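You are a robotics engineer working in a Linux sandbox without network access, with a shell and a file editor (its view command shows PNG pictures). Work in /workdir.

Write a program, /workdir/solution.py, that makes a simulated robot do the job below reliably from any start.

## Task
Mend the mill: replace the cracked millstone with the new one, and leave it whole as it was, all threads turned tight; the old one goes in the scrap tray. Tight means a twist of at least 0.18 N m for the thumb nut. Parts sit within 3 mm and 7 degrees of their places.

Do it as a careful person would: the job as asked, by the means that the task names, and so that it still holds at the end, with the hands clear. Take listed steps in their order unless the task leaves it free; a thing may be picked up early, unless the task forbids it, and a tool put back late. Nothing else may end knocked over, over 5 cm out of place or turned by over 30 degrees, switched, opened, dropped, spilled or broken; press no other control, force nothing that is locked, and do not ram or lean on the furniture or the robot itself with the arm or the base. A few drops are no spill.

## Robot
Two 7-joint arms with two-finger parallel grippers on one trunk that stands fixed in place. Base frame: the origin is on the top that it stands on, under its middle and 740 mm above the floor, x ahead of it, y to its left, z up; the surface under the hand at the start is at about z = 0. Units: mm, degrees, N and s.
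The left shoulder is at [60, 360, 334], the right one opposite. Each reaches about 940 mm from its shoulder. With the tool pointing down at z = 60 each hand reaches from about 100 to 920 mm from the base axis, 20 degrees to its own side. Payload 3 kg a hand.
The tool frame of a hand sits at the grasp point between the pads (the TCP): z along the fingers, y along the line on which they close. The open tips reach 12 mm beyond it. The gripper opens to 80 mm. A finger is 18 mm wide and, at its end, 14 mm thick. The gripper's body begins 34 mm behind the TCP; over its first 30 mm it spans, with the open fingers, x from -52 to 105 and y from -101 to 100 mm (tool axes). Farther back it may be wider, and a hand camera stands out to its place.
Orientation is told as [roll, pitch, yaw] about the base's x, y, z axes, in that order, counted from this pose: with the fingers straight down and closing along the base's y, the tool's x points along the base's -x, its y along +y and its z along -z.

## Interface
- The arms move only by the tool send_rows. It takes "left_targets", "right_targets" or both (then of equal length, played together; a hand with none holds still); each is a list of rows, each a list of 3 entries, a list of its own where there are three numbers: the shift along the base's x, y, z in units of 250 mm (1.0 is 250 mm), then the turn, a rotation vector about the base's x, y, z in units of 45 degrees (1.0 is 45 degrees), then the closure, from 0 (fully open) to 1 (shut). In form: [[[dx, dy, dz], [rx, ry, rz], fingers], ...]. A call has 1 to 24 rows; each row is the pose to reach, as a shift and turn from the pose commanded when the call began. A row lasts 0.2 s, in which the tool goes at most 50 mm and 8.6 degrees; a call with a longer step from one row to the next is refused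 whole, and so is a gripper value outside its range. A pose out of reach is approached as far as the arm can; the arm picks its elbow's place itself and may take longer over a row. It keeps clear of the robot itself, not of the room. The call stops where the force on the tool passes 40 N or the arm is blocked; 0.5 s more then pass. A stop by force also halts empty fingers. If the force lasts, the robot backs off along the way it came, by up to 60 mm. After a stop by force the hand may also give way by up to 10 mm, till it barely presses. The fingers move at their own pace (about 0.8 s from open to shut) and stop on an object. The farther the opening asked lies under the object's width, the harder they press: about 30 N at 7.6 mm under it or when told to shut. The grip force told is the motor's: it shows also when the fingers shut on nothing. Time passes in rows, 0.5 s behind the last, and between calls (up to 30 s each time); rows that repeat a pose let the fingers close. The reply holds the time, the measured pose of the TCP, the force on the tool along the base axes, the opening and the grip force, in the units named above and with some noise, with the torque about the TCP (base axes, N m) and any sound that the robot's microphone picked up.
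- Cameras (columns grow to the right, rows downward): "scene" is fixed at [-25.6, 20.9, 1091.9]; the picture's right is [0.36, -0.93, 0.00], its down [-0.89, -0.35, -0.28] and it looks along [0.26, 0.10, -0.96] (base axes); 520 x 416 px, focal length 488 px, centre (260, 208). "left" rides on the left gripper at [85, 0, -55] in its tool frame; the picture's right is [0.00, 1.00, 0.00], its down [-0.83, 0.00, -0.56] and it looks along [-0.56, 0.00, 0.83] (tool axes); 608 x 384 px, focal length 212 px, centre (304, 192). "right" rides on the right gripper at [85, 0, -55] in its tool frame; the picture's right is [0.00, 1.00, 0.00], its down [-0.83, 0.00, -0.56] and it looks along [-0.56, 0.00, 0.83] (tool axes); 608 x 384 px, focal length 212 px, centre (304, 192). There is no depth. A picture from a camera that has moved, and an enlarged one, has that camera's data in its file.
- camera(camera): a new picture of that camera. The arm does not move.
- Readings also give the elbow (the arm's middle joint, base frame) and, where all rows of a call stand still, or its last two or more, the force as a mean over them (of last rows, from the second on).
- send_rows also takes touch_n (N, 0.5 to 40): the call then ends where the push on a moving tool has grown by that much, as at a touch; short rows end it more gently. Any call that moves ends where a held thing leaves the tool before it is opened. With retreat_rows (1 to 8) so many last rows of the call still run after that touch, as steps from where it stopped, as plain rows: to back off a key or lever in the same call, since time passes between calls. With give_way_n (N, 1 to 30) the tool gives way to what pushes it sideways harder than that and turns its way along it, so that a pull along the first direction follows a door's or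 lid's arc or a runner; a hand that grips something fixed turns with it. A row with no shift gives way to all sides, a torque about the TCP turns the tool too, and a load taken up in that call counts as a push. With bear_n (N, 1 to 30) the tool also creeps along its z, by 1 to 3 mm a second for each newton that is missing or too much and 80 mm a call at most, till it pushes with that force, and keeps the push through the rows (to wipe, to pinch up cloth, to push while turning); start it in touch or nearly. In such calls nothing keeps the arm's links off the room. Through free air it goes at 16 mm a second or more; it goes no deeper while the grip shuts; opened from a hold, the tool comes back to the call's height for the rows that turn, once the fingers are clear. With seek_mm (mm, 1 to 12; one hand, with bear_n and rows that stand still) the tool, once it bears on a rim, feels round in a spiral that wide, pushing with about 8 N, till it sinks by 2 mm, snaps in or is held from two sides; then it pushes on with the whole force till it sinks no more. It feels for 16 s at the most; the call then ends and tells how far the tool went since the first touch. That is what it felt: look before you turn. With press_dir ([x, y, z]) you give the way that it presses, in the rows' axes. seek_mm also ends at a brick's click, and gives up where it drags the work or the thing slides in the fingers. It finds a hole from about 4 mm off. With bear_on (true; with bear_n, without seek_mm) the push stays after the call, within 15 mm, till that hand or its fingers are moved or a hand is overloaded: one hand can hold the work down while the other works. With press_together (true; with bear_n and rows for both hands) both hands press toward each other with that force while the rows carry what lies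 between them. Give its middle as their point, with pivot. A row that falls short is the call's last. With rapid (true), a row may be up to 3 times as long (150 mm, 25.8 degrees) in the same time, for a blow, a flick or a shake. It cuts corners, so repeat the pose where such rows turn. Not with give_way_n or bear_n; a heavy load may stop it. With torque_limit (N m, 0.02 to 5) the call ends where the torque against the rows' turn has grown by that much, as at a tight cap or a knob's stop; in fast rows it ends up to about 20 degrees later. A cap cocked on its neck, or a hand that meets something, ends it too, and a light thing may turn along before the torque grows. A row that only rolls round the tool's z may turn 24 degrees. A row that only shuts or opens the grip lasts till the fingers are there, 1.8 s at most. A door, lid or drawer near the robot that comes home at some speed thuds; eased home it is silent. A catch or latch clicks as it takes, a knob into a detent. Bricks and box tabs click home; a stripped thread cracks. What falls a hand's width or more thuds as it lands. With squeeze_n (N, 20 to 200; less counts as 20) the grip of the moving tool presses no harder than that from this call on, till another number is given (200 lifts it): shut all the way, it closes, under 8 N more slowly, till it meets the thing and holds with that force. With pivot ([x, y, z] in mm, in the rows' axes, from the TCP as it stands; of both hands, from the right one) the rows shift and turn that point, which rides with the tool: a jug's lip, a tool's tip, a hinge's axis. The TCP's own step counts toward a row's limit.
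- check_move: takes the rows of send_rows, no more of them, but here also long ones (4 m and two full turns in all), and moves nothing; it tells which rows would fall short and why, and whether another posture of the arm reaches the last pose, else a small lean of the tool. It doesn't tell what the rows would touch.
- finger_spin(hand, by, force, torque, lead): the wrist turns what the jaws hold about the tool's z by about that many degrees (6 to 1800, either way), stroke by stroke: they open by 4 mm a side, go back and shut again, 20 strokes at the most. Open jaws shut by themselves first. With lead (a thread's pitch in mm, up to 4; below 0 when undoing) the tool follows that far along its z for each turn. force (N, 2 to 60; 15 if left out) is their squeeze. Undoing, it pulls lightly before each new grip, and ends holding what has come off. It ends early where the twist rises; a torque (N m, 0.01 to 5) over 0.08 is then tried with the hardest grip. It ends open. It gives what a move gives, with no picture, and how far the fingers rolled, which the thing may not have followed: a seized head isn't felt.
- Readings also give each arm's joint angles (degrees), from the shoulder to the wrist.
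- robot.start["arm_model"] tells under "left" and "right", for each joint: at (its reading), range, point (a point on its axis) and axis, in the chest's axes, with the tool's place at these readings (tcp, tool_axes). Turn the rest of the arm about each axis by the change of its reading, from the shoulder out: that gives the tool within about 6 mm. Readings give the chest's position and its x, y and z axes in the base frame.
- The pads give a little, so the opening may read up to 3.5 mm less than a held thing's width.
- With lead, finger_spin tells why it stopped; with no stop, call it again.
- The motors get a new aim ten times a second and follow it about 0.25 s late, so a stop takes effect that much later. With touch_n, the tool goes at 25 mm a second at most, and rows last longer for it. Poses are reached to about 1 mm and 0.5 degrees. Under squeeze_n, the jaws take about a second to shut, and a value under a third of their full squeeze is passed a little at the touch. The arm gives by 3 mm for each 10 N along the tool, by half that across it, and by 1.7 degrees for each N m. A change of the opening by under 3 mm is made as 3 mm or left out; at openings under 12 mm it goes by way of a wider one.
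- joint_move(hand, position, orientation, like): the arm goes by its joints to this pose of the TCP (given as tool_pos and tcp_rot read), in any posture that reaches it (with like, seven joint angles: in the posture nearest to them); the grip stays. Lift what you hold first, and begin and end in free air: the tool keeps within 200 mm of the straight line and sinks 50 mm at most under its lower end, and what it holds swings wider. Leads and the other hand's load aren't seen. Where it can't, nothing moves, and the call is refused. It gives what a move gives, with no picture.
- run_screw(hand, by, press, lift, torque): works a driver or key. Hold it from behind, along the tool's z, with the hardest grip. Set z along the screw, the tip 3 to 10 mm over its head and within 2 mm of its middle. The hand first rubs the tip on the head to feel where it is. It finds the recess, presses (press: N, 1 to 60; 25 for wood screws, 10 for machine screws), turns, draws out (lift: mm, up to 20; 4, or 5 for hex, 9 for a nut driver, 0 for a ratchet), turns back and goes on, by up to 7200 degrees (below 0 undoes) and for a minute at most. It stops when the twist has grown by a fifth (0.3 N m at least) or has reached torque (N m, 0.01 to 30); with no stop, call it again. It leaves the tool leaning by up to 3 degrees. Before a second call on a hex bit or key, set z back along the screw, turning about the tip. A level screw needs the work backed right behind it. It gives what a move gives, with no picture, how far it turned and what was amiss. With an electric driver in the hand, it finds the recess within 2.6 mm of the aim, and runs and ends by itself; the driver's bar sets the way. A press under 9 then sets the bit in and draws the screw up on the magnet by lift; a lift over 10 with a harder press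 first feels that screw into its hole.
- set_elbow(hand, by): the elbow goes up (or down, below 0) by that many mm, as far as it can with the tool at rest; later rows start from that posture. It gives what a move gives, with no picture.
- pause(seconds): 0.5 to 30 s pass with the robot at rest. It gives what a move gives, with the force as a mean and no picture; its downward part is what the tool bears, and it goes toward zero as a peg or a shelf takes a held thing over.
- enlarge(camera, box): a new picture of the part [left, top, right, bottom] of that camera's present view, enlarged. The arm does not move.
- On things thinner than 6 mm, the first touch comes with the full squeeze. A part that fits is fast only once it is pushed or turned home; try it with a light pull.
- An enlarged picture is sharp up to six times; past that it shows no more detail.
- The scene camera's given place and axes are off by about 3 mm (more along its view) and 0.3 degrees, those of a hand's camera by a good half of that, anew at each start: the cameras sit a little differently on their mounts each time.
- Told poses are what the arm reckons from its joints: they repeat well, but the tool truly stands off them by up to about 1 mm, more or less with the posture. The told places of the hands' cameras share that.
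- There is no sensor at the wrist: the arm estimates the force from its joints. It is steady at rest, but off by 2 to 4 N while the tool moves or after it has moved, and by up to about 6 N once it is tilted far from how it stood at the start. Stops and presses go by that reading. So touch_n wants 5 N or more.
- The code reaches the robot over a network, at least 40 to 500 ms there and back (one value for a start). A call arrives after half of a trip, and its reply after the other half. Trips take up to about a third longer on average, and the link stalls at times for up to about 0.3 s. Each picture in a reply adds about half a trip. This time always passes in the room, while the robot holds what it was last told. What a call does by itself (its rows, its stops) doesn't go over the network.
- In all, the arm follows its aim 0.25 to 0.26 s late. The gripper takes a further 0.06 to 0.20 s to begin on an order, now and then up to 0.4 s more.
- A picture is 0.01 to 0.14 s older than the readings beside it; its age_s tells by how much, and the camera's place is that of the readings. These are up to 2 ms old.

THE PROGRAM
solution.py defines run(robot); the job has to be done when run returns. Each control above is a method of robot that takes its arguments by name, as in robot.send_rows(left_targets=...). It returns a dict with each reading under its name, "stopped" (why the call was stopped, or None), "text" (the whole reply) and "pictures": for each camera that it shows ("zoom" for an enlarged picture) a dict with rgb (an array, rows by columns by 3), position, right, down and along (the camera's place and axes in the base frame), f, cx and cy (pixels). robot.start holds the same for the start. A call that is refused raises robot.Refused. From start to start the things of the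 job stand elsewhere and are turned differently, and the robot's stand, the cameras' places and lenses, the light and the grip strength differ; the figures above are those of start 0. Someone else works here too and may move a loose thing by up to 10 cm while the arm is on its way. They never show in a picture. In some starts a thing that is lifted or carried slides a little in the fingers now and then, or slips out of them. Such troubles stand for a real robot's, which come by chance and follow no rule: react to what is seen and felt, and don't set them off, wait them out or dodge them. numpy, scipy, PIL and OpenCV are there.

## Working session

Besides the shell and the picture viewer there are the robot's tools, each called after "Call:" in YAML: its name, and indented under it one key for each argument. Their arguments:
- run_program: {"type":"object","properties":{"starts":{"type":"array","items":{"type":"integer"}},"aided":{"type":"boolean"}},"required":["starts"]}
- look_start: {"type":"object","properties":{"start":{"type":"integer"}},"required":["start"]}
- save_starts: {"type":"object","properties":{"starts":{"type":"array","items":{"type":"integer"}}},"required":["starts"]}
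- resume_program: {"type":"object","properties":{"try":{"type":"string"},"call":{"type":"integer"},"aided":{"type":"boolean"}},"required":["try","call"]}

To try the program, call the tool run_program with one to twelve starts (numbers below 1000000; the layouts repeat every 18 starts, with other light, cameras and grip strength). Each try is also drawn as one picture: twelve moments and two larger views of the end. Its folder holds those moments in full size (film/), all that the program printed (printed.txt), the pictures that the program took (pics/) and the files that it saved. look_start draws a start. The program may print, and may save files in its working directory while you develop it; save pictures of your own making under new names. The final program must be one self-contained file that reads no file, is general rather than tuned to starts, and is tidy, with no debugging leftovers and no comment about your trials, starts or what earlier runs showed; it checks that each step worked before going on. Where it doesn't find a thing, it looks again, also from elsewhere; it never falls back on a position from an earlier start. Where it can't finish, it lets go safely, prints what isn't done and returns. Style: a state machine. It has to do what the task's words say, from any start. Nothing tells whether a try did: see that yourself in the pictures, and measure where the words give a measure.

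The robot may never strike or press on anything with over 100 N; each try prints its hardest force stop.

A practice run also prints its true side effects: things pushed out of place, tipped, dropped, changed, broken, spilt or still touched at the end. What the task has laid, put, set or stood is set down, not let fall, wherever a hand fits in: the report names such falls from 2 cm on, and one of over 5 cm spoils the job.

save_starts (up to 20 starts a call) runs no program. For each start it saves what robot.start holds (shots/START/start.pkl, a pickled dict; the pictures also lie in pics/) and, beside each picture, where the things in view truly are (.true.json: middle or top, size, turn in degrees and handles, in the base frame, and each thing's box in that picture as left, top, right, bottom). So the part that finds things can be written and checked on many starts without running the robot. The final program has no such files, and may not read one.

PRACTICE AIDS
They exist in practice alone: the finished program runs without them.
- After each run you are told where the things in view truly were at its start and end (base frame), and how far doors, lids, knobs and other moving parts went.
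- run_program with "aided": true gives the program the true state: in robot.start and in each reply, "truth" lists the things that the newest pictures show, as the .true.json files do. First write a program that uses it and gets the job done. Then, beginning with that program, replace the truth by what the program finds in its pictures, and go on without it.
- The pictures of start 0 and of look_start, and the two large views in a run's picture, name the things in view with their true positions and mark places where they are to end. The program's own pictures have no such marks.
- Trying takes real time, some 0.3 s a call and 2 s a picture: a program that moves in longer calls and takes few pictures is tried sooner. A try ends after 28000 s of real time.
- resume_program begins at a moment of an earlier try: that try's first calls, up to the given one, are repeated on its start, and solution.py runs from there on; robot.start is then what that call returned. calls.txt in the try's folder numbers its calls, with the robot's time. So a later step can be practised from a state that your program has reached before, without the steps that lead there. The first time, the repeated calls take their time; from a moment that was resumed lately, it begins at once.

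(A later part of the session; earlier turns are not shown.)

```bash
cd /workdir; ls; ls src dev old runs | head -150; wc -l src/*
```

```text
__pycache__
build.sh
dev
m.png
m0.png
m1.png
old
pics
runs
shots
solution.py
src
start0
tab.py
dev:
base.py
cal.pkl
cal0.pkl
cal1.pkl
col.pkl
data.py
dbg1.py
dbg2.py
dbg3.py
dbg4.py
dbg5.py
ed.py
fitlib.py
holes.pkl
holes_f.pkl
kin.py
layouts.py
lg.sh
mkresume.py
mock.py
mont.py
overlay.py
par.sh
rp.py
sheet.py
show.py
slips.py
t1.py
t2.py
t3.py
t4.py
t5.py
t6.py
t7.py
t7s.py
t97.py
t97b.py
t97c.py
t97d.py
t98.py
t_checks.py
t_col.py
t_false.py
t_feat.py
t_fing.py
t_holes.py
t_holes2.py
t_holes3.py
t_holes4.py
t_hunt.py
t_plan.py
t_rank.py
t_survey.py
util.py

old:
00_head.py
10_arm.py
20_room.py
30_aided.py
40_job.py
probe.py
resume.py
solution_053.py
src_021
src_027
src_030
src_038
src_048
src_050
src_053

runs:
002_start0
003_start0
004_start0
005_start0
006_start0
007_start0
008_start0
009_start0
010_start0
011_start0
012_start1
012_start10
012_start11
012_start13
012_start14
012_start15
012_start16
012_start3
012_start6
012_start8
013_start6
014_start1
014_start11
014_start14
014_start3
014_start6
014_start8
015_start6
016_start11
017_start18
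017_start20
017_start22
017_start23
017_start24
017_start25
017_start26
017_start27
017_start29
017_start31
017_start33
017_start35
018_start29
019_start26
020_start0
020_start1
021_start27
021_start31
021_start38
021_start40
021_start41
021_start43
021_start44
021_start47
021_start48
021_start51
021_start52
021_start53
022_start41
023_start41
024_start27
024_start38
024_start41
024_start44
024_start47
024_start48
024_start51
024_start54
024_start55
024_start56
024_start57
024_start58
025_start44
025_start59
025_start60
025_start61
025_start62
   328 src/00_head.py
   160 src/10_arm.py
   165 src/20_room.py
   502 src/25_sight.py
    89 src/30_aided.py
   682 src/40_job.py
   140 src/90_dev.py
    32 src/91_resume.py
    33 src/95_drop.py
    37 src/96_slip.py
    19 src/probe.py
    16 src/probe2.py
    13 src/probe3.py
     9 src/resume.py
  2225 total
```

```bash
cd /workdir; cat src/20_room.py
```

```text
# ---------------------------------------------------------------- What stands where

# poses: from a pose in free air to the pose of the work; spheres: the hand and its load.
Option = namedtuple('Option', 'cost poses spheres grip')


class Room:
    """The poses of the things, and how much room a hand has among them."""

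    ARM_BASE = Shape(40, drum(DULL, 88, 0, 400))
    POLE = Shape(40, drum(BLACK, 62, 0, 70, x=-10), drum(BLACK, 45, 0, 1100, x=-10))

    def __init__(self, arms):
        self.fixtures = [(self.ARM_BASE, at(arm.shoulder)) for arm in arms] + [(self.POLE, np.zeros(6))]
        self.table, self.poses = None, {}
        self.crank_turn = 0.
        self.handled = set()    # the parts that may have fallen over

    def inside(self, points):
        """How far the points lie within the table's outline, beyond which there may be a wall."""
        if self.table is None:
            return np.full(points.shape[:-1], 1e3)
        return np.min(TABLE_HALF - np.abs(local(points, self.table)[..., :2]), -1)

    def before_wall(self, points):
        """How far the points lie from the table's far edge, where the wall stands."""
        return TABLE_HALF[1] + np.sign(local(np.zeros(3), self.table)[1]) * local(points, self.table)[..., 1]

    def seat(self, name, turn=0.):
        """The pose of a part on the mill, with crank and runner turned as they were found there."""
        mill = self.poses[MILL]
        return at(mill, PARTS[name].seat, heading(mill) + self.crank_turn * (name in (CRANK, RUNNER)) + turn)

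    def threaded(self, pose):
        return MILL in self.poses and apart(pose, self.poses[MILL]) < 12 and 55 < pose[2] < SPINDLE_TOP and abs(pose[4]) < 45

    def stack(self):
        """The parts that the spindle runs through, from the bottom up."""
        names = [name for name, pose in self.poses.items() if name in PARTS and self.threaded(pose)]
        return sorted(names, key=lambda name: self.poses[name][2])

    def seated(self, name):
        pose, seat = self.poses[name], self.seat(name)
        askew = name in (CRANK, RUNNER) and abs(wrap(heading(pose) - heading(seat), PARTS[name].period)) > 5
        return apart(pose, seat) < 4 and -5 < pose[2] - seat[2] < 5 + THREAD * (name == NUT) and upright(pose) and not askew

    def built(self):
        """How many parts of the mended mill are in their places."""
        in_place = [name == wanted and self.seated(name) for name, wanted in zip(self.stack(), ORDER)]
        return [*in_place, False].index(False)

    def strays(self):
        """The parts that lie on the mill without being threaded on it."""
        return [name for name, pose in self.poses.items() if name in PARTS and name not in self.stack()
                and apart(pose, self.poses[MILL]) < 110 and SHAPES[name].centre(pose)[2] > 45]

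    def in_tray(self, name, bounds=(66, 51, 45)):
        """Whether a part's middle lies within bounds from the middle of the tray's underside: in it, or on its rim."""
        if name not in self.poses or TRAY not in self.poses:
            return False
        return np.all(np.abs(local(SHAPES[name].centre(self.poses[name]), self.poses[TRAY])) < bounds)

    def scrapped(self):
        return self.in_tray(OLD, (50, 35, 17))

    def move_mill(self, pose):
        for name in self.stack():
            self.poses[name] = self.poses[name] + at(pose - self.poses[MILL])
        self.poses[MILL] = pose

    def distance(self, points, skip=(), reach=90):
        """From each point to the nearest thing; exact where that is within reach."""
        things = [(PAN if name == MILL and SPINDLE in skip else SHAPES[name], pose)
                  for name, pose in self.poses.items() if name not in skip]
        nearest = np.full(points.shape[:-1], 1e3)
        for shape, pose in things + self.fixtures:
            gap = length(points - shape.centre(pose)) - shape.radius
            close = gap < reach
            if close.any():
                gap[close] = shape.distance(local(points[close], pose))
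            nearest = np.minimum(nearest, gap)
        return nearest

    def possible(self, name, pose):
        """Whether a part at this pose would rest on something, and not be sunk in it."""
        bulk, hull = place(SHAPES[name].bulk[::5], pose), place(SHAPES[name].hull, pose)
        borne = self.threaded(pose) or min(hull[:, 2].min(), self.distance(hull, [name], 10).min()) < 6
        return borne and self.before_wall(hull).min() > -30 and np.mean(self.distance(bulk, [name, SPINDLE], 0) < -2) < 0.04

    def relief(self, skip=()):
        """A function that tells how high the low things reach at any points of the table."""
        heights, cell = np.zeros((600, 600)), 4

        def index(points):
            return tuple(np.moveaxis(np.clip(points[..., :2] / cell + 300.5, 0, 599).astype(int), -1, 0))

        for name, pose in self.poses.items():
            if name not in (LEAFLET, *skip):
                points = place(SHAPES[name].bulk, pose)
                np.maximum.at(heights, index(points), points[:, 2])
        return lambda points: heights[index(points)]

    def clearance(self, poses, spheres, skip=()):
        """For each pose, the gap between the spheres and all else; fingers and load may near the table and pass its edge."""
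        points, radii = place(spheres[:, :3], poses), spheres[:, 3]
        body = (spheres[:, 2] > 30) & (radii > 0)
        to_edge, to_table = self.inside(points) + np.where(body, 8, 25), np.where(body, points[..., 2], 1e3)
        return (np.min([self.distance(points, skip), to_edge, to_table], 0) - radii).min(-1)

    def elbow_room(self, joints, points):
        """The mm that the elbow has to spare from the wall; it may swing out, the more so with the wrist folded."""
        return self.before_wall(points[:, 3]) - 180 - 3 * np.clip(20 - joints[:, 5], 0, 25)

    def ease(self, arm, poses, skip=()):
        """For each pose, the least of what the joints, the forearm and the elbow have to spare."""
        spare, joints, points = arm.postures(poses)
        forearm = points[:, None, 5] + np.linspace(0, 0.5, 3)[:, None] * (points[:, None, 3] - points[:, None, 5])
        free = np.minimum(self.distance(forearm, skip), self.inside(forearm) + 10).min(1) - 62
        return np.min([spare, free, self.elbow_room(joints, points) / 2], 0)

    def ease_of_taking(self, arm, name, hands):
        """For each row of poses of the open hand, the clearance and ease of the best one."""
        hands = hands - at((0, 0), yaw=360 * np.round((hands[..., 3] - arm.azimuth(hands) - 45) / 360))
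        ease = self.ease(arm, hands.reshape(-1, 6), [name]).reshape(hands.shape[:2])
        return np.minimum(self.clearance(hands, hand_spheres(80), [name]), ease).max(1)

    def rank(self, arm, options, skip=(), least=2):
        """The options that are clear and within the arm's reach, the best first."""
        clear = []
        for option in options:
            first = arm.unwound(option.poses[0])
            if first is not None:
                poses = np.array(option.poses) + first - option.poses[0]
                free = self.clearance(between(poses[0], poses, 25, 15), option.spheres, skip).min()
                if free > least:
                    cost = option.cost + 3 * max(0, 22 - free) + 0.05 * abs(first[3] - arm.aim[3])
                    clear.append(option._replace(cost=cost, poses=poses))
        clear = sorted(clear, key=lambda option: option.cost)[:300]
        if not clear:
            return []
        ease = self.ease(arm, np.array([option.poses[k] for option in clear for k in (0, -1)]), skip).reshape(-1, 2).min(1)
        costs = [option.cost for option in clear] + 2.5 * np.maximum(0, 25 - ease) + 10 * np.maximum(0, 7 - ease)
        return [clear[k]._replace(cost=costs[k]) for k in np.argsort(costs) if ease[k] > max(0, least - 2)]

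    def routes(self, arm, goal):
        """Clear ways from where the hand is to the goal: the lowest straight one, then some detours."""
        spheres = hand_spheres(max(arm.opening, arm.width))
        if arm.held:
            spheres = np.vstack([spheres, load_spheres(arm.held, arm.grip)])
        start = arm.aim
        needed = min(22, self.clearance(np.array([start, goal]), spheres).min() - 2)
        roomy = [self.poses[MILL]] if MILL in self.poses else []
        for via in [None] + roomy + [shifted(at(arm.shoulder, yaw=50 * arm.side), 420)]:
            for height in sorted((0, start[2], goal[2], 100, 130, 160, 200, 240, 290, 340, 400)):
                way = [at(pose, max(pose[2], height), *pose[3:]) for pose in (start, goal)] + [goal]
                if via is not None:
                    way.insert(1, at(via, *(way[0] + way[1])[2:] / 2))
                poses = between(start, way, 15, 6)
                if self.clearance(poses, spheres).min() >= needed:
                    elbow_room = self.elbow_room(*arm.postures(np.vstack([start, poses[::3]]))[1:])
                    if elbow_room.min() >= min(0, elbow_room[0] - 10):
                        yield way
                        break
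```

```bash
cd /workdir; cat src/10_arm.py; tail -40 runs/056_start176/log.txt | cut -c1-260
```

```text
# ---------------------------------------------------------------- The arm

class Arm:
    """One arm: its readings, its kinematics and its straight moves."""

    DOWN = np.diag([-1., 1., -1.])

    def __init__(self, robot, hand):
        self.robot, self.hand = robot, hand
        self.side = 1 if hand == 'right' else -1
        model, chest = robot.start['arm_model'][hand], np.array(robot.start['chest position'])
        self.rest, self.limits = np.array(model['at']), np.array(model['range'])
        self.pivots, self.axes = np.array(model['point']) + chest, np.array(model['axis'])
        self.axes /= length(self.axes)[:, None]
        self.rest_tcp = np.array(model['tcp']) + chest
        self.rest_axes = Rotation.from_matrix(np.array(model['tool_axes']).T).as_matrix()
        self.shoulder = self.pivots[0]
        self.opening = 80.
        self.held = self.grip = None
        self.read(robot.start)

    def read(self, reply, aim=None):
        """Take in a reply; the aim is kept as the commanded pose where the arm reached it."""
        self.stopped = reply['stopped'] or ''
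        self.width, self.elbow = reply[self.hand + '_width'], np.array(reply[self.hand + '_elbow'])
        position = np.array(reply[self.hand + '_tool_pos'])
        self.turned = Rotation.from_euler('xyz', reply[self.hand + '_tcp_rot'], degrees=True).as_matrix()
        wound = self.azimuth(position) - self.side * reply[self.hand + '_joint angles'][6]
        yaw = wound + wrap(bearing(self.turned[:, 1]) - 90 - wound)
        self.pose = at(position, position[2], yaw, np.degrees(np.arctan2(-self.turned[2, 0], self.turned[2, 2])))
        self.arrived = aim is not None and not self.stopped and self.near(aim)
        self.aim, self.aim_turned = (aim, rotation(aim)) if self.arrived else (self.pose, self.turned)

    def near(self, pose):
        miss = self.pose - pose
        return length(miss[:3]) < 3.5 and length(miss[3:]) < 2.5

    def holds(self):
        return bool(self.held) and self.width > self.grip.width - 4.5 and 'left the tool' not in self.stopped

    def azimuth(self, point):
        return bearing(point[..., :2] - self.shoulder[:2])

    def unwound(self, pose):
        """The pose with its yaw counted within the wrist's range, or None."""
        middle = self.azimuth(pose) + self.side * 45
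        off = wrap(pose[3] - middle)
        return at(pose, pose[2], middle + off, pose[4]) if abs(off) < 170 else None

    def rows(self, poses):
        rows, last = [], np.zeros(3)
        for pose in poses:
            turn = Rotation.from_matrix(rotation(pose) @ self.aim_turned.T).as_rotvec(degrees=True)
            if turn @ last < -90 ** 2 / 2:
                turn *= 1 - 360 / length(turn)
            rows.append([((pose[:3] - self.aim[:3]) / 250).tolist(), (turn / 45).tolist(), 1 - self.opening / 80])
            last = turn
        return {self.hand + '_targets': rows}

    def send(self, poses, **options):
        self.read(self.robot.send_rows(**self.rows(poses), **options), poses[-1])
        if self.held and not self.holds():
            raise Trouble(f'the {self.held} slipped out of the fingers')
        return self.arrived

    def move(self, *waypoints, step=45, turn=8, **options):
        """Go through the waypoints; False where a stop came first or the arm fell short."""
        poses = between(self.aim, waypoints, step, turn)
        return all(self.send(part, **options) for part in np.array_split(poses, (len(poses) + 23) // 24))

    def go(self, *waypoints, **options):
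        """Go through free air, and take out what a touch has left between aim and pose."""
        self.move(*waypoints, **options)
        if not self.stopped and 1.2 < length((self.pose - waypoints[-1])[:3]) < 12:
            self.aim, self.aim_turned = self.pose, self.turned
            self.move(waypoints[-1])
        if not (self.arrived and self.near(waypoints[-1])):
            raise Trouble(f'the {self.hand} hand did not get through: {self.stopped or "it fell short"}')

    def feel(self, *waypoints, force=7):
        """Creep through the waypoints; True where the hand touched something."""
        return not self.move(*waypoints, step=4, turn=4, touch_n=force)

    def jaws(self, opening):
        self.opening = float(np.clip(opening, 0, 80))
        self.send([self.aim])

    def release(self):
        self.held = self.grip = None
        self.jaws(self.width + 14)

    def raise_elbow(self):
        self.read(self.robot.set_elbow(hand=self.hand, by=100), self.aim)

    def can_follow(self, waypoints):
        try:
            reply = self.robot.check_move(**self.rows(between(self.aim, waypoints, 400, 45)))
        except self.robot.Refused:
            return False
        return not any('fall short' in key for key in reply)

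    def forward(self, joints):
        """TCP, tool axes and the joints' points and axes, for many postures at once."""
        turned, shift = np.tile(np.eye(3), (len(joints), 1, 1)), np.zeros((len(joints), 3))
        points, axes = [], []
        for pivot, axis, angle in zip(self.pivots, self.axes, np.radians(joints - self.rest).T):
            points.append(turned @ pivot + shift)
            axes.append(turned @ axis)
            k, angle = np.cross(np.eye(3), axis), angle[:, None, None]
            turned = turned @ (np.eye(3) + np.sin(angle) * k + (1 - np.cos(angle)) * k @ k)
            shift = points[-1] - turned @ pivot
        return turned @ self.rest_tcp + shift, turned @ self.rest_axes, np.stack(points, 1), np.stack(axes, 1)

    def postures(self, poses):
        """For each pose: how many degrees the joints have to spare, their angles and their points."""
        azimuth = self.azimuth(poses)
        joints = np.tile([0., 15, 10, 120, 0, 70, 0], (len(poses), 1))
        joints[:, 0], joints[:, 6] = self.side * azimuth - 10, self.side * (azimuth - poses[:, 3])
        low, high = self.limits.T
        for k in range(45):
            tcp, tool, points, axes = self.forward(joints)
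            twist = Rotation.from_matrix(rotation(poses) @ self.DOWN @ tool.swapaxes(1, 2)).as_rotvec()
            miss = np.concatenate([(poses[:, :3] - tcp) / 300, twist], 1)[..., None]
            jacobian = np.concatenate([np.cross(axes, tcp[:, None] - points) / 300, axes], 2).swapaxes(1, 2)
            inverse = jacobian.swapaxes(1, 2) @ np.linalg.inv(jacobian @ jacobian.swapaxes(1, 2) + 2e-3 * np.eye(6))
            centring = -0.3 * (k < 35) * ((2 * joints - low - high) / (high - low))[..., None] ** 5
            change = (inverse @ (miss - jacobian @ centring) + centring)[..., 0]
            change /= np.maximum(1, np.abs(change).max(1, keepdims=True) / 0.4)
            joints = np.clip(joints + np.degrees(change), low + 1, high - 1)
        spare = np.minimum(np.minimum(joints - low, high - joints).min(1), joints[:, 3] - 28)
        spare[length(miss[..., 0]) > 0.005] = -1
        return spare, joints, points


def hand_on(point, yaw, tilt):
    """The pose of a hand whose pads have a point between their middles, as far as the table allows."""
    point = place([(0, 0, 4)], at(point, point[2], yaw, tilt))[0]
    return at(point, max(point[2], LOWEST - (tilt == 0)), yaw, tilt)


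def finger_spheres(opening):
    """Spheres (x, y, z, radius) that cover fingers and palm, in the frame of the hand's pose."""
    fingers = [(0, side * (opening / 2 + out), z, radius) for side in (-1, 1)
               for out, z, radius in ((8, -5, 10), (8, 3, 10), (11, 13, 11), (15, 24, 13), (19, 36, 14))]
    return np.array(fingers + [(0, y, 52, 19) for y in np.linspace(-85, 85, 11)])


def hand_spheres(opening):
    """The same for the whole hand, with its camera and the wrist."""
    body = [(0, y, 82, 28) for y in np.linspace(-76, 76, 6)]
    rest = [(37, 0, 61, 22), (-93, 0, 66, 25), (-55, 0, 82, 16), (0, 0, 135, 48), (0, 0, 180, 50), (0, 0, 225, 50)]
    return np.vstack([finger_spheres(opening), body, rest])


def load_spheres(name, grip):
    """Points on a held part, as spheres without a radius."""
    part = at((0, 0), tilt=grip.least_lean, spin=grip.spin)
    return np.pad(local(place(SHAPES[name].hull, part), grip.hand_pose(part)), ((0, 0), (0, 1)))


[ 217.4 c  1 p  1] APPROACH new millstone fitting
[ 220.0 c  3 p  1]    elbow gap 433 [245.8 -96.  381.1] [47.3 69.  31.2 61.5 21.3 48.  83.8]
[ 220.0 c  3 p  1]    travel of 72 (7,) cost 44 [304.5 408.4  16.5 -40.   45.    0. ] Grip 0.1s
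[ 220.0 c  4 p  2]    check new millstone 0.00 [298.  410.   -0.  -18.9   0.   -1. ] ERR [-65.  51.  -0.] yaw -1.9 truetilt 0 0.4s
[ 220.0 c  5 p  3]    sweep new millstone [] [] [] 0.1s
[ 220.0 c  5 p  3]    sweep new millstone [0.2, 0.07, 0.05, 0.0, 0.0, 0.0] [363.1 360.   -0.    0.   -0.    8.8] ERR [ 0.1  1.  -0. ] yaw 26.8 truetilt 0 0.5s
[ 220.0 c  6 p  4]    identify new millstone 0.22 [363.3 359.8  -0.    8.8  -0.    1.6] ERR [ 0.3  0.8 -0. ] yaw 28.4 truetilt 0 0.3s
[ 220.0 c  6 p  4]    hunt new millstone 0.22 [363.3 359.8  -0.    8.8  -0.    1.6] ERR [ 0.3  0.8 -0. ] yaw 28.4 truetilt 0 1.0s
[ 220.0 c  7 p  5]    check new millstone 0.00 [298.3 409.7  -0.  -18.9  -0.    0.1] ERR [-64.7  50.7  -0. ] yaw -0.8 truetilt 0 0.2s
[ 220.0 c  8 p  6]    sweep new millstone [] [] [] 0.1s
[ 220.0 c  8 p  6]    sweep new millstone [0.2, 0.06, 0.05, 0.04, 0.03, 0.01] [363.2 360.   -0.    0.   -0.    7.1] ERR [ 0.2  1.  -0. ] yaw 25.1 truetilt 0 0.5s
[ 220.0 c  9 p  7]    identify new millstone 0.22 [363.3 359.9  -0.    7.1  -0.    1.9] ERR [ 0.3  0.9 -0. ] yaw 27.0 truetilt 0 0.3s
[ 220.0 c  9 p  7]    hunt new millstone 0.22 [363.3 359.9  -0.    7.1  -0.    1.9] ERR [ 0.3  0.9 -0. ] yaw 27.0 truetilt 0 1.0s
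[ 220.0 c  9 p  7] SEARCH new millstone fitting
[ 226.9 c 17 p  7]    travel of 270 () cost 28 [304.5 283.8 250.  -17.5  34.    0. ] NoneType 0.6s
[ 226.9 c 18 p  8]    sweep new millstone [0.13, 0.11, 0.11, 0.1, 0.08] [266.8 151.1  62.5   6.6   3.4  25. ] ERR [ -96.2 -207.9   62.5] yaw -40.4 truetilt 0 1.0s
[ 226.9 c 18 p  8]    sweep new millstone [0.63, 0.59, 0.1, 0.08, -0.0, 0.0] [363.3 359.9   0.   -0.   -0.  -18.4] ERR [0.3 0.9 0. ] yaw -0.4 truetilt 0 0.5s
[ 226.9 c 19 p  9]    identify new millstone 0.65 [363.  359.8  -0.  -18.4   0.   -0.6] ERR [ 0.   0.8 -0. ] yaw -1.0 truetilt 0 0.2s
[ 226.9 c 19 p  9]    hunt new millstone 0.65 [363.  359.8  -0.  -18.4   0.   -0.6] ERR [ 0.   0.8 -0. ] yaw -1.0 truetilt 0 1.8s
[ 226.9 c 19 p  9] APPROACH new millstone fitting
[ 237.9 c 24 p  9]    travel of 55 (7,) cost 51 [360.4 358.8  16.5 200.   45.    0. ] Grip 0.3s
[ 237.9 c 25 p 10]    check new millstone 0.60 [363.9 360.   -0.  -19.   -0.    1.3] ERR [ 0.9  1.  -0. ] yaw 0.3 truetilt 0 0.2s
[ 239.4 c 26 p 10]    stop send_rows stopped in row 1 (right hand): the arm was blocked; the commanded pose is now the measured one [359.3 363.6  60.1] 80.1 J [  45.4   63.7   37.7   79.2 -101.8   54.1  -68.8] [ 242.9 -102.1  416.1]
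[ 239.4 c 26 p 10] TROUBLE the right hand did not get through: stopped in row 1 (right hand): the arm was blocked; the commanded pose is now the measured one
[ 239.4 c 26 p 10] RECOVER new millstone fitting
[ 241.3 c 29 p 10] FINISH new millstone 
[ 241.3 c 29 p 10] RECOVER new millstone 
[ 243.5 c 32 p 10] RECOVER new millstone 
[ 245.6 c 35 p 10] END done False
```

```bash
cd /workdir; cat src/40_job.py
```

```text
# ---------------------------------------------------------------- The job

class Job:
    """The state machine: each state does one step, checks it and returns the next state.

    clear_left_arm -> survey -> study_mill -> decide, which goes by where the parts are seen to be:
        search                                               for a thing that is lost
        approach -> [unscrew] -> lift -> set_aside or scrap  for a part that has to come off
        approach -> lift -> fit -> [screw_on]                for the part that goes on next
        slide, push_in                                       for a stone that no grip reaches
        inspect                                              when the mill is whole
    A state that fails raises Trouble, which leads by recover back to decide.
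    """

    LOOKOUTS = [(340, 60, 430, 0, -5), (370, 60, 430, 0, 34), (330, -200, 430, -20, 15), (330, 220, 430, 30, 15)]
    MOST_STEPS, MOST_TROUBLES, MOST_NUDGES = 250, 15, 8

    def __init__(self, robot):
        self.robot = robot
        self.arm, self.idle_arm = Arm(robot, 'right'), Arm(robot, 'left')
        self.room = Room([self.arm, self.idle_arm])
        self.matcher = Matcher(self.room)
        self.eye = Eye(robot, self.arm, self.matcher)
        self.views = []
        self.part = self.grip = None        # the part at hand, and the grip that is planned on it
        self.fitting = False                # whether that grip serves on the spindle
        self.way_out = []                   # poses that lead from the work back into free air
        self.spins = {}                     # the grips that the parts came off with
        self.lost = {}                      # things to search for, with their last known poses
        self.planned = []                   # the hand's poses for the step under way, if there is one
        self.failed = defaultdict(list)     # for each part, those of the steps that went wrong
        self.trouble = None                 # what went wrong last
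        self.awkward = []                   # places from which a part could not be taken for fitting
        self.tries = self.nudges = 0        # approaches since the last good one; stones moved without a grip
        self.studied = self.jammed = self.tight = self.done = False

    def run(self):
        state, troubles = self.clear_left_arm, 0
        for _ in range(self.MOST_STEPS):
            try:
                state = state()
            except Exception as trouble:    # whatever the cause, the hand must not be left at the work
                self.trouble, state, troubles = trouble, self.recover, troubles + 1
            if state is None or troubles > self.MOST_TROUBLES:
                break
        self.finish()

    # Moving about

    def try_travel(self, options, skip=(), least=2):
        """Go to the first pose of the best option that the arm can follow to its end; None if there is none."""
        arm, room = self.arm, self.room
        self.mind_elbow()
        failures = [self.failures_like(option.poses) for option in options]
        options = [option._replace(cost=option.cost + 50 * count) for option, count in zip(options, failures) if count < 4]
        for option in room.rank(arm, options, skip, least)[:20]:
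            for way in room.routes(arm, option.poses[0]):
                if arm.can_follow(way + list(option.poses[1:])):
                    self.planned, self.way_out = [option.poses], []
                    arm.go(*way, step=30 if arm.held else 45)
                    self.mind_elbow()
                    return option
        return None

    def travel(self, options, skip=()):
        option = self.try_travel(options, skip)
        if option is None:
            raise Trouble('there is no clear way to the next step')
        return option

    def mind_elbow(self):
        if self.room.before_wall(self.arm.elbow) < 240:
            self.arm.raise_elbow()

    def failures_like(self, poses):
        """How many steps went wrong that began or ended about as these poses do."""
        def alike(one, other):
            return length((one - other)[:3]) < 20 and abs(wrap(one[3] - other[3])) < 25

        return sum(alike(poses[0], failed[0]) or alike(poses[-1], failed[-1]) for failed in self.failed[self.part])

    def viewpoints(self, poses, costs):
        self.arm.opening = 80
        return [Option(cost, [pose], hand_spheres(80), None) for pose, cost in zip(poses, costs)]

    def back_out(self, **options):
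        self.arm.go(*self.way_out, **options)
        self.way_out = []

    def withdraw(self):
        """Leave the work by the way that was planned or, where the arm cannot follow that, by the freest way up."""
        arm, spheres = self.arm, hand_spheres(self.arm.width)
        way, self.way_out, self.planned = [pose for pose in self.way_out if pose[2] > arm.aim[2] - 3], [], []
        ends = shifted(arm.aim, *grid((0, -35, 35), (0, -35, 35), [50 * (arm.aim[2] < 380)]).T)
        slants = sorted(ends[1:], key=lambda end: -self.room.clearance(between(arm.aim, [end], 10, 1), spheres).min())
        for way in [way or ends[:1]] + [[end] for end in slants]:
            if arm.can_follow(way):
                arm.move(*way, step=20)
                break

    def over_spindle(self, pose, grip):
        return at(pose, max(200, SPINDLE_TOP + 18 + grip.up), *pose[3:])

    # Finding things

    def clear_left_arm(self):
        """Look from the left, then swing that arm round its base, where it leaves the table to the right one."""
        arm = self.idle_arm
        arm.go(at((330, 520), 520))
        self.views = [Eye(self.robot, arm, self.matcher).picture()]
        folded, lowered = [-30, 0, 125, 0, 95, 0], [5, 0, 120, 0, 62, 0]
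        for azimuth, radius, height, like in ((75, 340, 540, folded), (135, 340, 540, folded), (135, 480, 370, lowered)):
            position = shifted(at(arm.shoulder, height, azimuth), radius)[:3].tolist()
            arm.read(self.robot.joint_move(hand=arm.hand, position=position, orientation=[0, 0, azimuth],
                                           like=[-azimuth, *like]))
        return self.survey

    def survey(self):
        """Find the mill, the table and what stands on it, from as many lookouts as that takes."""
        room, matcher, views = self.room, self.matcher, self.views
        for count, lookout in enumerate(self.LOOKOUTS):
            self.arm.go(np.append(lookout, 0.))
            views.append(self.eye.picture())
            for name in (MILL, LEAFLET) if count else ():
                if name not in room.poses:
                    groups = itertools.chain(*matcher.ways_to_lie(name, matcher.spots(name, views)))
                    found = matcher.sweep(name, views, groups, 8)
                    if not found or found[0].score < Eye.SURE - 0.03 * (count - 1):
                        break
                    room.poses[name] = found[0].pose
                    if name == MILL:
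                        room.poses[MILL][3] += matcher.spin(MILL, views, found[0].pose, 2)
                        room.poses.update({part: room.seat(part) for part in (OLD, RUNNER, NUT)})
                        room.table = matcher.table(views).pose
            if LEAFLET in room.poses:
                break
        if MILL not in room.poses:
            return None
        for name in (TRAY, NEW):
            self.note(name, self.eye.hunt(name, views), room.poses[MILL])
        return self.study_mill

    def note(self, name, found, otherwise):
        if found.score < Eye.SURE:
            self.lost[name] = otherwise
        else:
            self.room.poses[name] = found.pose

    def study_mill(self):
        """Measure the mill closely from three sides: before the work, and whenever it may have been pushed."""
        room, views, turns = self.room, [], np.arange(-60, 61, 15)
        mill = room.poses[MILL]
        for turn, tilt in ((-80, 0), (30, 35), (100, 0)):
            self.travel(self.viewpoints(at(mill, 215, self.arm.azimuth(mill) + turn + turns, tilt), np.abs(turns)))
            views.append(self.eye.zoom(MILL, mill))
        if self.part is None:
            room.poses[CRANK] = self.matcher.sweep(CRANK, views, [room.seat(CRANK, np.arange(0, 360, 3))], 3)[0].pose
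        else:
            room.move_mill(self.matcher.pushed_mill(views))
        pose, self.eye.mount = self.matcher.calibrate(views)
        room.move_mill(pose)
        if self.part is None:
            crank = self.matcher.settle(CRANK, views, room.poses.pop(CRANK))
            if crank.score < Eye.SURE:
                raise Trouble('the crank is not seen on the mill')
            room.crank_turn = heading(crank.pose) - heading(pose)
            room.poses.update({part: room.seat(part) for part in (RUNNER, CRANK)})
        elif room.stack():
            self.look_at(room.stack()[-1])
        self.studied = True
        return self.decide

    def look_at(self, name):
        """Bring a thing's pose up to date from where the hand is; False where it has gone from there."""
        room = self.room
        before = room.poses.pop(name)
        pose = self.eye.find(name, before)
        if pose is None:
            self.lost[name] = before
            self.failed[self.part] += self.planned
            return False
        room.poses[name] = pose
        if name in room.stack() and room.seated(name):
            seat, risen = room.seat(name), pose[2] - PARTS[name].seat
            room.poses[name] = shifted(seat, up=min(risen, THREAD) * (name == NUT and risen > 3.2))
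        return True

    def search(self):
        """Look for a lost thing from above its last place, then all over the table."""
        room, arm = self.room, self.arm
        name, last = next(iter(self.lost.items()))
        places, best, stands = place(grid((0, -380, 380), (-230, 230), [0]), room.table), Found(last, 0), []
        for target in [last, room.poses[MILL]] + sorted(places, key=lambda point: apart(point, last)):
            nearer, height, turn, tilt = grid(range(-240, 241, 120), (250, 330, 400), range(-90, 151, 30), (34, 15)).T
            spots = shifted(at(target, yaw=arm.azimuth(target)), -nearer)
            poses = shifted(at(spots, height, spots[:, 3] + turn, tilt), 40 - height * np.tan(np.radians(34 - tilt)))
            costs = np.abs(nearer) / 4 + height / 8 - tilt + 60 * sum(apart(spots, stand) < 80 for stand in stands)
            roomy = apart(poses, arm.shoulder) > 370
            if self.try_travel(self.viewpoints(poses[roomy], costs[roomy])):
                view = self.eye.picture()
                stands.append(view.position)
                pose, score = self.eye.hunt(name, [view])
                if score > Eye.SURE:
                    best = best_of([best, Found(pose, score + 0.03 - apart(pose, last) / 8e3)])
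            if best.score > Eye.PLAIN:
                break
        if not best.score:
            self.trouble = f'the {name} is nowhere to be seen'
            return None
        room.poses[name] = best.pose
        del self.lost[name]
        return self.decide

    # Choosing the next step

    def decide(self):
        room = self.room
        stack, built = room.stack(), room.built()
        if not self.studied:
            return self.study_mill
        if self.lost:
            return self.search
        fallen = room.strays() + [name for name in ORDER if room.in_tray(name)]
        if fallen:
            self.part = fallen[0]
        elif len(stack) > built:
            self.part = stack[-1]
        elif not room.scrapped():
            self.part = OLD
            if room.in_tray(OLD) and self.nudges < self.MOST_NUDGES:
                return self.push_in
        elif built < len(ORDER) or not self.tight:
            self.part = ORDER[min(built, len(ORDER) - 1)]
        else:
            return self.inspect
        return self.approach

    def is_next(self, name):
        """Whether the mill is ready for this part."""
        room = self.room
        below = [other for other in room.stack() if other != name]
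        return name in ORDER and below == ORDER[:ORDER.index(name)] and room.built() >= len(below) and not room.strays()

    def after_taking(self):
        if self.fitting and self.part == OLD and TRAY in self.room.poses:
            return self.scrap
        return self.fit if self.fitting and self.is_next(self.part) else self.set_aside

    # Taking hold

    def grips_at(self, name, yaws, holds, tilts):
        """Grips that can right a part: (cost, grip, pose of the hand)."""
        pose = self.room.poses[name]
        for yaw, hold, tilt in itertools.product(yaws, holds, tilts):
            work = hand_on(place([(hold.x, 0, hold.z)], pose)[0], yaw, tilt)
            grip = Grip.of(work, pose, hold.width)
            cost = abs(tilt) / 5 + 2 * abs(grip.least_lean) + (name == CRANK) * (hold.x / 3 or abs(wrap(grip.spin, 180)))
            yield cost + 40 * (abs(wrap(grip.spin - self.spins.get(name, grip.spin))) > 5), grip, work

    def fitting_grips(self, name):
        """Those that serve on the spindle."""
        pose = self.room.poses[name]
        if not upright(pose) and not self.room.threaded(pose):
            return []
        spins = {CRANK: 180 + np.arange(-30, 31, 15), RUNNER: range(0, 360, 90)}
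        yaws = heading(pose) - spins[name] if name in spins else range(0, 360, 10)
        return self.grips_at(name, yaws, PARTS[name].holds[:1], [STONE_TILT * (name in (OLD, NEW))])

    def loose_grips(self, name):
        """Those that serve to set a part down better than it lies; an overturned crank is rolled on its side first."""
        pose = self.room.poses[name]
        yaws = range(0, 360, 10) if abs(wrap(pose[4], 180)) < 7 else pose[3] + np.array([0, 180])
        if name == CRANK and abs(wrap(pose[4])) > 150:
            yaws = heading(pose) + np.array([-150, -30, 30, 150])
        return self.grips_at(name, yaws, PARTS[name].holds[name == RUNNER:], range(-25, 51, 15))

    def pinches(self, name):
        """Holds from any side that the jaws fit, in the same form."""
        pose = self.room.poses[name]
        bulk, holds = place(SHAPES[name].bulk, pose), place([(hold.x, 0, hold.z) for hold in PARTS[name].holds], pose)
        points = np.linspace(holds[0], holds[-1], 2 * len(holds) - 1)
        angles_and_offsets = grid(range(0, 360, 15), (-30, 0, 20, 40), (0, -6), (0, 5))
        for point, (yaw, tilt, ahead, up) in itertools.product(points, angles_and_offsets):
            work = shifted(hand_on(point, yaw, tilt), ahead * np.sign(tilt), up=up)
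            x, y, z = local(bulk, work).T
            across = y[(np.abs(x) < 10) & (np.abs(z) < 13)]
            if len(across) and np.ptp(across) < 68:
                work, width = shifted(work, aside=(across.min() + across.max()) / 2), np.ptp(across) + 2
                yield abs(tilt) / 5 + 2 * (width - ahead + up), Pinch(work, pose, width), work

    def ways_to_take(self, name, grips):
        """Options for the grips: from above or, on the table, from the side, as to a stone under the mill's pan."""
< truncated lines 293-390 >
... room.clearance(pose, rim, [name]) - 0.5), self.spot_costs(name, ends)
        ends = [(costs[k], ends[k]) for k in np.argsort(costs)
                if room.clearance(between(pose, [ends[k]], 10, 1), rim, [name]).min() >= least][:8]
        options = []
        for (cost, end), off, yaw, tilt in itertools.product(ends, (0, 16), range(0, 360, 20), (0, 25)):
            press = shifted(at(pose, 29 + tilt / 12, bearing(pose - room.poses[MILL]), tilt), off, turn=yaw)
            poses = [shifted(press, up=65), press, press + end - pose]
            options.append(Option(cost + off + tilt, poses, hand_spheres(0), None))
        arm.opening = 80
        hover, press, end = self.travel(options, [name]).poses
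        if self.look_at(name) and apart(room.poses[name], pose) < 5:
            arm.jaws(0)
            self.way_out = [hover]
            arm.go(shifted(press, up=14))
            if not arm.feel(shifted(press, up=-6)) or abs(arm.pose[2] - press[2]) > 2.3:
                raise Trouble(f'the fingertips did not come to rest on the {name}')
            self.way_out = []
            arm.move(arm.aim + end - press, step=10, bear_n=10, press_dir=[0, 0, -1])
            room.poses[name] = room.poses[name] + at(arm.pose - press)
            arm.go(shifted(arm.aim, up=65))
            arm.jaws(80)
            self.look_at(name)
        return self.decide

    def push_in(self):
        """Push the old stone, which leans on the tray's rim, down into the tray with the shut fingertips."""
        arm, room, options = self.arm, self.room, []
        self.nudges += 1
        pose, middle = room.poses[OLD], SHAPES[OLD].centre(room.poses[OLD])
        way = bearing(room.poses[TRAY][:3] - middle)
        way += wrap(pose[3] - way, 180) * (not upright(pose))
        for turn in range(0, 360, 30):
            start, end = (shifted(at(middle, 47, way), ahead, turn=turn) for ahead in (-52, 10))
            options.append(Option(abs(wrap(turn, 180)) / 3, [shifted(start, up=65), start, end], hand_spheres(0), None))
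        arm.opening = 0
        _, start, end = self.travel(options, [OLD]).poses
        if not arm.feel(start):
            arm.feel(end)
        arm.go(shifted(arm.aim, up=90))
        arm.jaws(80)
        self.look_at(OLD)
        self.look_at(TRAY)
        return self.decide

    # Setting down

    def spot_costs(self, name, spots):
        """How ill each pose on the table suits the part."""
        room, arm = self.room, self.arm
        hull = place(SHAPES[name].hull[::3], spots)
        free = np.minimum(room.distance(hull, [name]), room.inside(hull) - 60).min(1)
        costs = 0.1 * (apart(spots, room.poses[MILL]) + apart(spots, arm.aim))
        costs += 1.2 * np.maximum(0, 70 - free) + 1e3 * (free < 20)
        costs += (0.4 if name in (OLD, NEW) else 0.15) * np.abs(apart(spots, arm.shoulder) - 480)
        costs += 60 * sum(apart(spots, other) < 70 for other in self.awkward)
        if name in (OLD, NEW):
            places, index = np.unique(spots[:, :2], axis=0, return_inverse=True)
            hands = at(places[:, None], LOWEST + 1, arm.azimuth(places)[:, None] + np.arange(-100, 171, 30), STONE_TILT)
            costs += 10 * np.maximum(0, 25 - room.ease_of_taking(arm, name, hands))[index]
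        if name != NEW and NEW in room.poses and NEW not in room.stack():
            costs += np.maximum(0, 220 - apart(spots, room.poses[NEW]))
        return costs + 1e3 * (apart(spots, room.poses.get(TRAY, room.poses[MILL])) < 90)

    def standing(self, spot, yaw, lean, floor=0):
        """The pose of the hand in which its load, leaning so, touches a floor at a spot."""
        grip = self.arm.grip
        work = grip.hand_pose(SHAPES[self.part].resting(at(spot, 0, yaw, lean, grip.spin), floor))
        return shifted(work, up=max(0, floor + LOWEST - 1 - work[2]))

    def set_down(self, work, floor):
        """Lower the load until it stands or the hand may go no lower, let go, draw back and see where it lies."""
        arm, name = self.arm, self.part
        short = place(SHAPES[name].hull, arm.grip.part_pose(work))[:, 2].min() - floor
        arm.go(shifted(work, up=18), step=25)
        if arm.feel(shifted(work, up=-3 if short > 5 else -10)) and arm.pose[2] > work[2] + 12:
            raise Trouble(f'the {name} met something on its way down')
        pose = arm.grip.part_pose(arm.pose)
        self.room.poses[name] = at(pose, floor, heading(pose)) if abs(pose[4]) < 40 else pose
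        arm.release()
        self.back_out()
        self.look_at(name)
        return self.decide

    def set_aside(self):
        """Put the part on a free spot; one that will not stand up yet goes where the next grip can right it."""
        arm, room, name = self.arm, self.room, self.part
        mill, grip = room.poses[MILL], arm.grip
        radius, angle, turn = grid((*range(140, 330, 30), 370, 430, 500), range(0, 360, 12), range(-60, 151, 30)).T
        spots = at(shifted(at(mill, yaw=angle), radius), 0, arm.azimuth(mill) + turn, 0, grip.spin)
        spots = spots[(np.abs(apart(spots, arm.shoulder) - 520) < 260) & (room.inside(spots[:, :3]) > 80)]
        costs = self.spot_costs(name, spots)
        best = np.argsort(costs)[:600]
        spots, costs, lean = spots[best], costs[best], wrap(grip.least_lean)
        if abs(lean) > 25:
            hands = at(spots[:, None], LOWEST + 3, spots[:, 3:4] + (0, 180), (50, -25) if lean > 0 else (-25, 50))
            costs += 10 * np.maximum(0, 20 - room.ease_of_taking(arm, name, hands))
        spheres = np.vstack([hand_spheres(grip.opening), load_spheres(name, grip)])
        works = [self.standing(spot, spot[3], lean) for spot in spots]
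        options = [Option(cost, [shifted(work, up=65), work], spheres, grip) for cost, work in zip(costs, works)]
        hover, work = self.travel(options).poses
        self.way_out = [hover]
        return self.set_down(work, 0)

    def scrap(self):
        """Lay the old stone in the tray.  It is held aslant, and leant to clear the rim; its low edge then touches first."""
        arm, room = self.arm, self.room
        tray, grip, options = room.poses[TRAY], arm.grip, []
        spheres = hand_spheres(72)
        for yaw, lean, off, short in itertools.product(range(0, 360, 15), (-15, -25, -7, 0),
                                                       ((0, 0), (22, 0), (-22, 0), (0, 12), (0, -12)), (0, 10)):
            work = shifted(self.standing(shifted(tray, *off), tray[3] + yaw, lean, TRAY_FLOOR), up=short)
            cost = abs(lean + 15) + 0.5 * np.hypot(*off) + 10 * short
            options.append(Option(cost, [shifted(work, 70, up=110), shifted(work, up=60), work], spheres, grip))
        option = self.travel(options)
        if not self.look_at(TRAY) or apart(*(place(SHAPES[TRAY].hull, pose) for pose in (tray, room.poses[TRAY]))).max() > 9:
            return self.after_taking
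        _, hover, work = option.poses + at(room.poses[TRAY] - tray)
        arm.go(hover, step=30)
        self.way_out = [shifted(work, up=80)]
        return self.set_down(work, TRAY_FLOOR)

    def fit(self):
        """Thread the part on the spindle and lower it to its seat, feeling for the way in where it catches."""
        arm, room, name = self.arm, self.room, self.part
        options = []
        for turn in range(0, 360, PARTS[name].period):
            work = arm.grip.hand_pose(room.seat(name, turn))
            options.append(Option(60 * (name == RUNNER and turn > 0), [self.over_spindle(work, arm.grip), work],
                                  hand_spheres(arm.width + 14), arm.grip))
        hover, work = self.travel(options, room.stack() + [SPINDLE]).poses
        seat = at(room.seat(name), PARTS[name].seat + THREAD * (name == NUT), work[3] + arm.grip.spin)
        self.check_grip()
        if not self.fitting:
            return self.set_aside
        self.way_out = [hover]
        work = arm.grip.hand_pose(seat)
        arm.go(shifted(work, up=SPINDLE_TOP - seat[2] + 12), step=20)
        for _ in range(4):
            touched = arm.feel(shifted(work, up=-8))
            if arm.pose[2] > work[2] + 2:
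                self.check_grip()
                work = arm.grip.hand_pose(seat)
            if touched and arm.pose[2] < work[2] + 3.5:
                break
            arm.send([arm.aim] * 2, bear_n=8, seek_mm=4, press_dir=[0, 0, -1])
        else:
            self.studied = False
            raise Trouble(f'the {name} does not go home')
        room.poses[name] = seat
        if name == NUT:
            arm.held = arm.grip = None
            return self.screw_on
        arm.release()
        self.back_out(step=20)
        self.look_at(name)
        return self.decide

    # The thread

    def on_nut(self, yaw, risen=None):
        """The pose of the hand on the nut, when that has risen so far from its seat."""
        room = self.room
        height = room.poses[NUT][2] if risen is None else PARTS[NUT].seat + np.clip(risen, 0, THREAD)
        return at(room.poses[MILL], height + PARTS[NUT].holds[0].z + 4, yaw)

    def stroke_range(self):
        """The widest range of yaws that the hand can sweep on the nut."""
        arm, room = self.arm, self.room
        yaws = arm.azimuth(room.poses[MILL]) + 45 + np.arange(-140, 141, 10.)
        clear = room.clearance(self.on_nut(yaws), hand_spheres(44), room.stack() + [SPINDLE]) > 6
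        spans = [(a, b) for a in range(0, len(yaws), 2) for b in range(a + 6, len(yaws), 2) if clear[a:b + 1].all()]
        reaches = functools.cache(lambda end: arm.can_follow([self.on_nut(yaws[end])]))
        for a, b in sorted(spans, key=lambda span: span[0] - span[1]):
            if reaches(a) and reaches(b):
                return yaws[a], yaws[b]
        raise Trouble('the hand has no room to turn the nut')

    def grasp_nut(self):
        if self.arm.opening:
            self.arm.jaws(0)
        if abs(self.arm.width - PARTS[NUT].holds[0].width) > 3.5:
            raise Trouble('the jaws did not shut on the nut')

    def stroke(self, start, end, **options):
        """Go back to one yaw with the jaws open, shut them, and turn the nut to the other."""
        arm, room, back = self.arm, self.room, self.on_nut(start)
        self.way_out = [shifted(self.on_nut(end), up=50)]
        if not arm.near(back):
            arm.jaws(41)
            arm.go(self.on_nut(arm.aim[3]), back, turn=23)
        self.grasp_nut()
        arm.move(shifted(back, up=PITCH * (end - start) / 360 - 0.8 * (end < start), turn=end - start), turn=23, **options)
        room.poses[NUT][2] = PARTS[NUT].seat + np.clip(self.risen() + PITCH * (arm.pose[3] - start) / 360, 0, THREAD)

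    def risen(self):
        return self.room.poses[NUT][2] - PARTS[NUT].seat

    def unscrew(self):
        """Turn the nut up its thread; one that has been off before may lie loose, and is pulled at before each stroke."""
        low, high = self.stroke_range()
        for _ in range(int(360 * (THREAD / PITCH + 5) / (high - low))):
            if (self.risen() > THREAD - 0.3 or NUT in self.room.handled) and self.comes_off():
                return self.lift
            self.stroke(low, high)
        raise Trouble('the nut does not come off')

    def comes_off(self):
        """Pull lightly on the nut: on its thread it holds the hand back."""
        arm = self.arm
        self.grasp_nut()
        aim, before = arm.aim, arm.pose[2]
        arm.move(shifted(aim, up=3), step=1)
        if arm.pose[2] - before > 2:
            return True
        arm.move(aim)
        return False

    def screw_on(self):
        """Run the nut down by long strokes, and let the wrist's own strokes tighten it."""
        arm = self.arm
        low, high = self.stroke_range()
        start, stops = np.clip(arm.aim[3], low + 20, high), 0
        while self.risen() > PITCH * ((start - low) / 360 + 0.2) and stops < 3:
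            self.stroke(start, low, torque_limit=TWIST)
            start, stops = high, stops + bool(arm.stopped)
        arm.jaws(41)
        yaw = np.clip(arm.azimuth(arm.aim) + 100, low, high)
        self.way_out = [shifted(self.on_nut(yaw), up=60)]
        arm.go(self.on_nut(yaw), turn=23)
        felt = 0
        for _ in range(8):
            arm.read(self.robot.finger_spin(hand=arm.hand, by=360, torque=TWIST, lead=PITCH, force=30))
            felt += 'torque' in arm.stopped
            if felt == 2:
                break
        self.tight = felt == 2
        arm.jaws(50)
        arm.go(shifted(arm.aim, up=60))
        self.way_out = []
        if not self.tight:
            raise Trouble('the nut does not get tight')
        return self.inspect

    # Ending

    def inspect(self):
        """See that the nut is down on the crank, and the old stone in the tray."""
        room, turns = self.room, np.arange(0, 360, 15)
        mill = room.poses[MILL]
        self.travel(self.viewpoints(at(mill, 215, self.arm.aim[3] + turns), np.abs(wrap(turns))))
        if not self.look_at(NUT) or room.built() < len(ORDER):
            return self.decide
        if self.risen():
            self.tight, self.jammed = False, True
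            raise Trouble('the nut is not down on the crank')
        self.travel(self.viewpoints(at(room.poses[TRAY], *grid((260, 330, 400), turns, (34, 15)).T), itertools.repeat(0)))
        self.done = self.look_at(TRAY) and self.look_at(OLD) and room.scrapped()
        return None if self.done else self.decide

    def recover(self):
        """Get the hand out into free air; a part that is still held is set aside, one that has slipped is sought."""
        arm = self.arm
        if arm.held and not arm.holds():
            self.lost[arm.held] = arm.grip.part_pose(arm.pose)
        else:
            self.failed[self.part] += self.planned
        if not arm.holds():
            arm.release()
        self.withdraw()
        if MILL not in self.room.poses:
            return self.survey if self.views else self.clear_left_arm
        self.fitting = False
        return self.after_taking if arm.held else self.decide

    def finish(self):
        """Put down what is held, lift the hand clear, and tell what is not done."""
        arm, room = self.arm, self.room
        for step in (self.recover, self.set_aside, self.recover):
            try:
                if not self.done and (arm.held or step == self.recover):
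                    step()
            except (Trouble, self.robot.Refused):
                pass
        if not self.done:
            built = room.built() if MILL in room.poses else 0
            left = [f'the {name} is not on the mill' for name in ORDER[built:]]
            left += ['the nut is not tight'] * (not self.tight)
            left += ['the cracked millstone is not in the tray'] * (not room.scrapped())
            print(f"Not done: {'; '.join(left) or 'the last check'}.  Last trouble: {self.trouble}.")


def run(robot):
    Job(robot).run()
```

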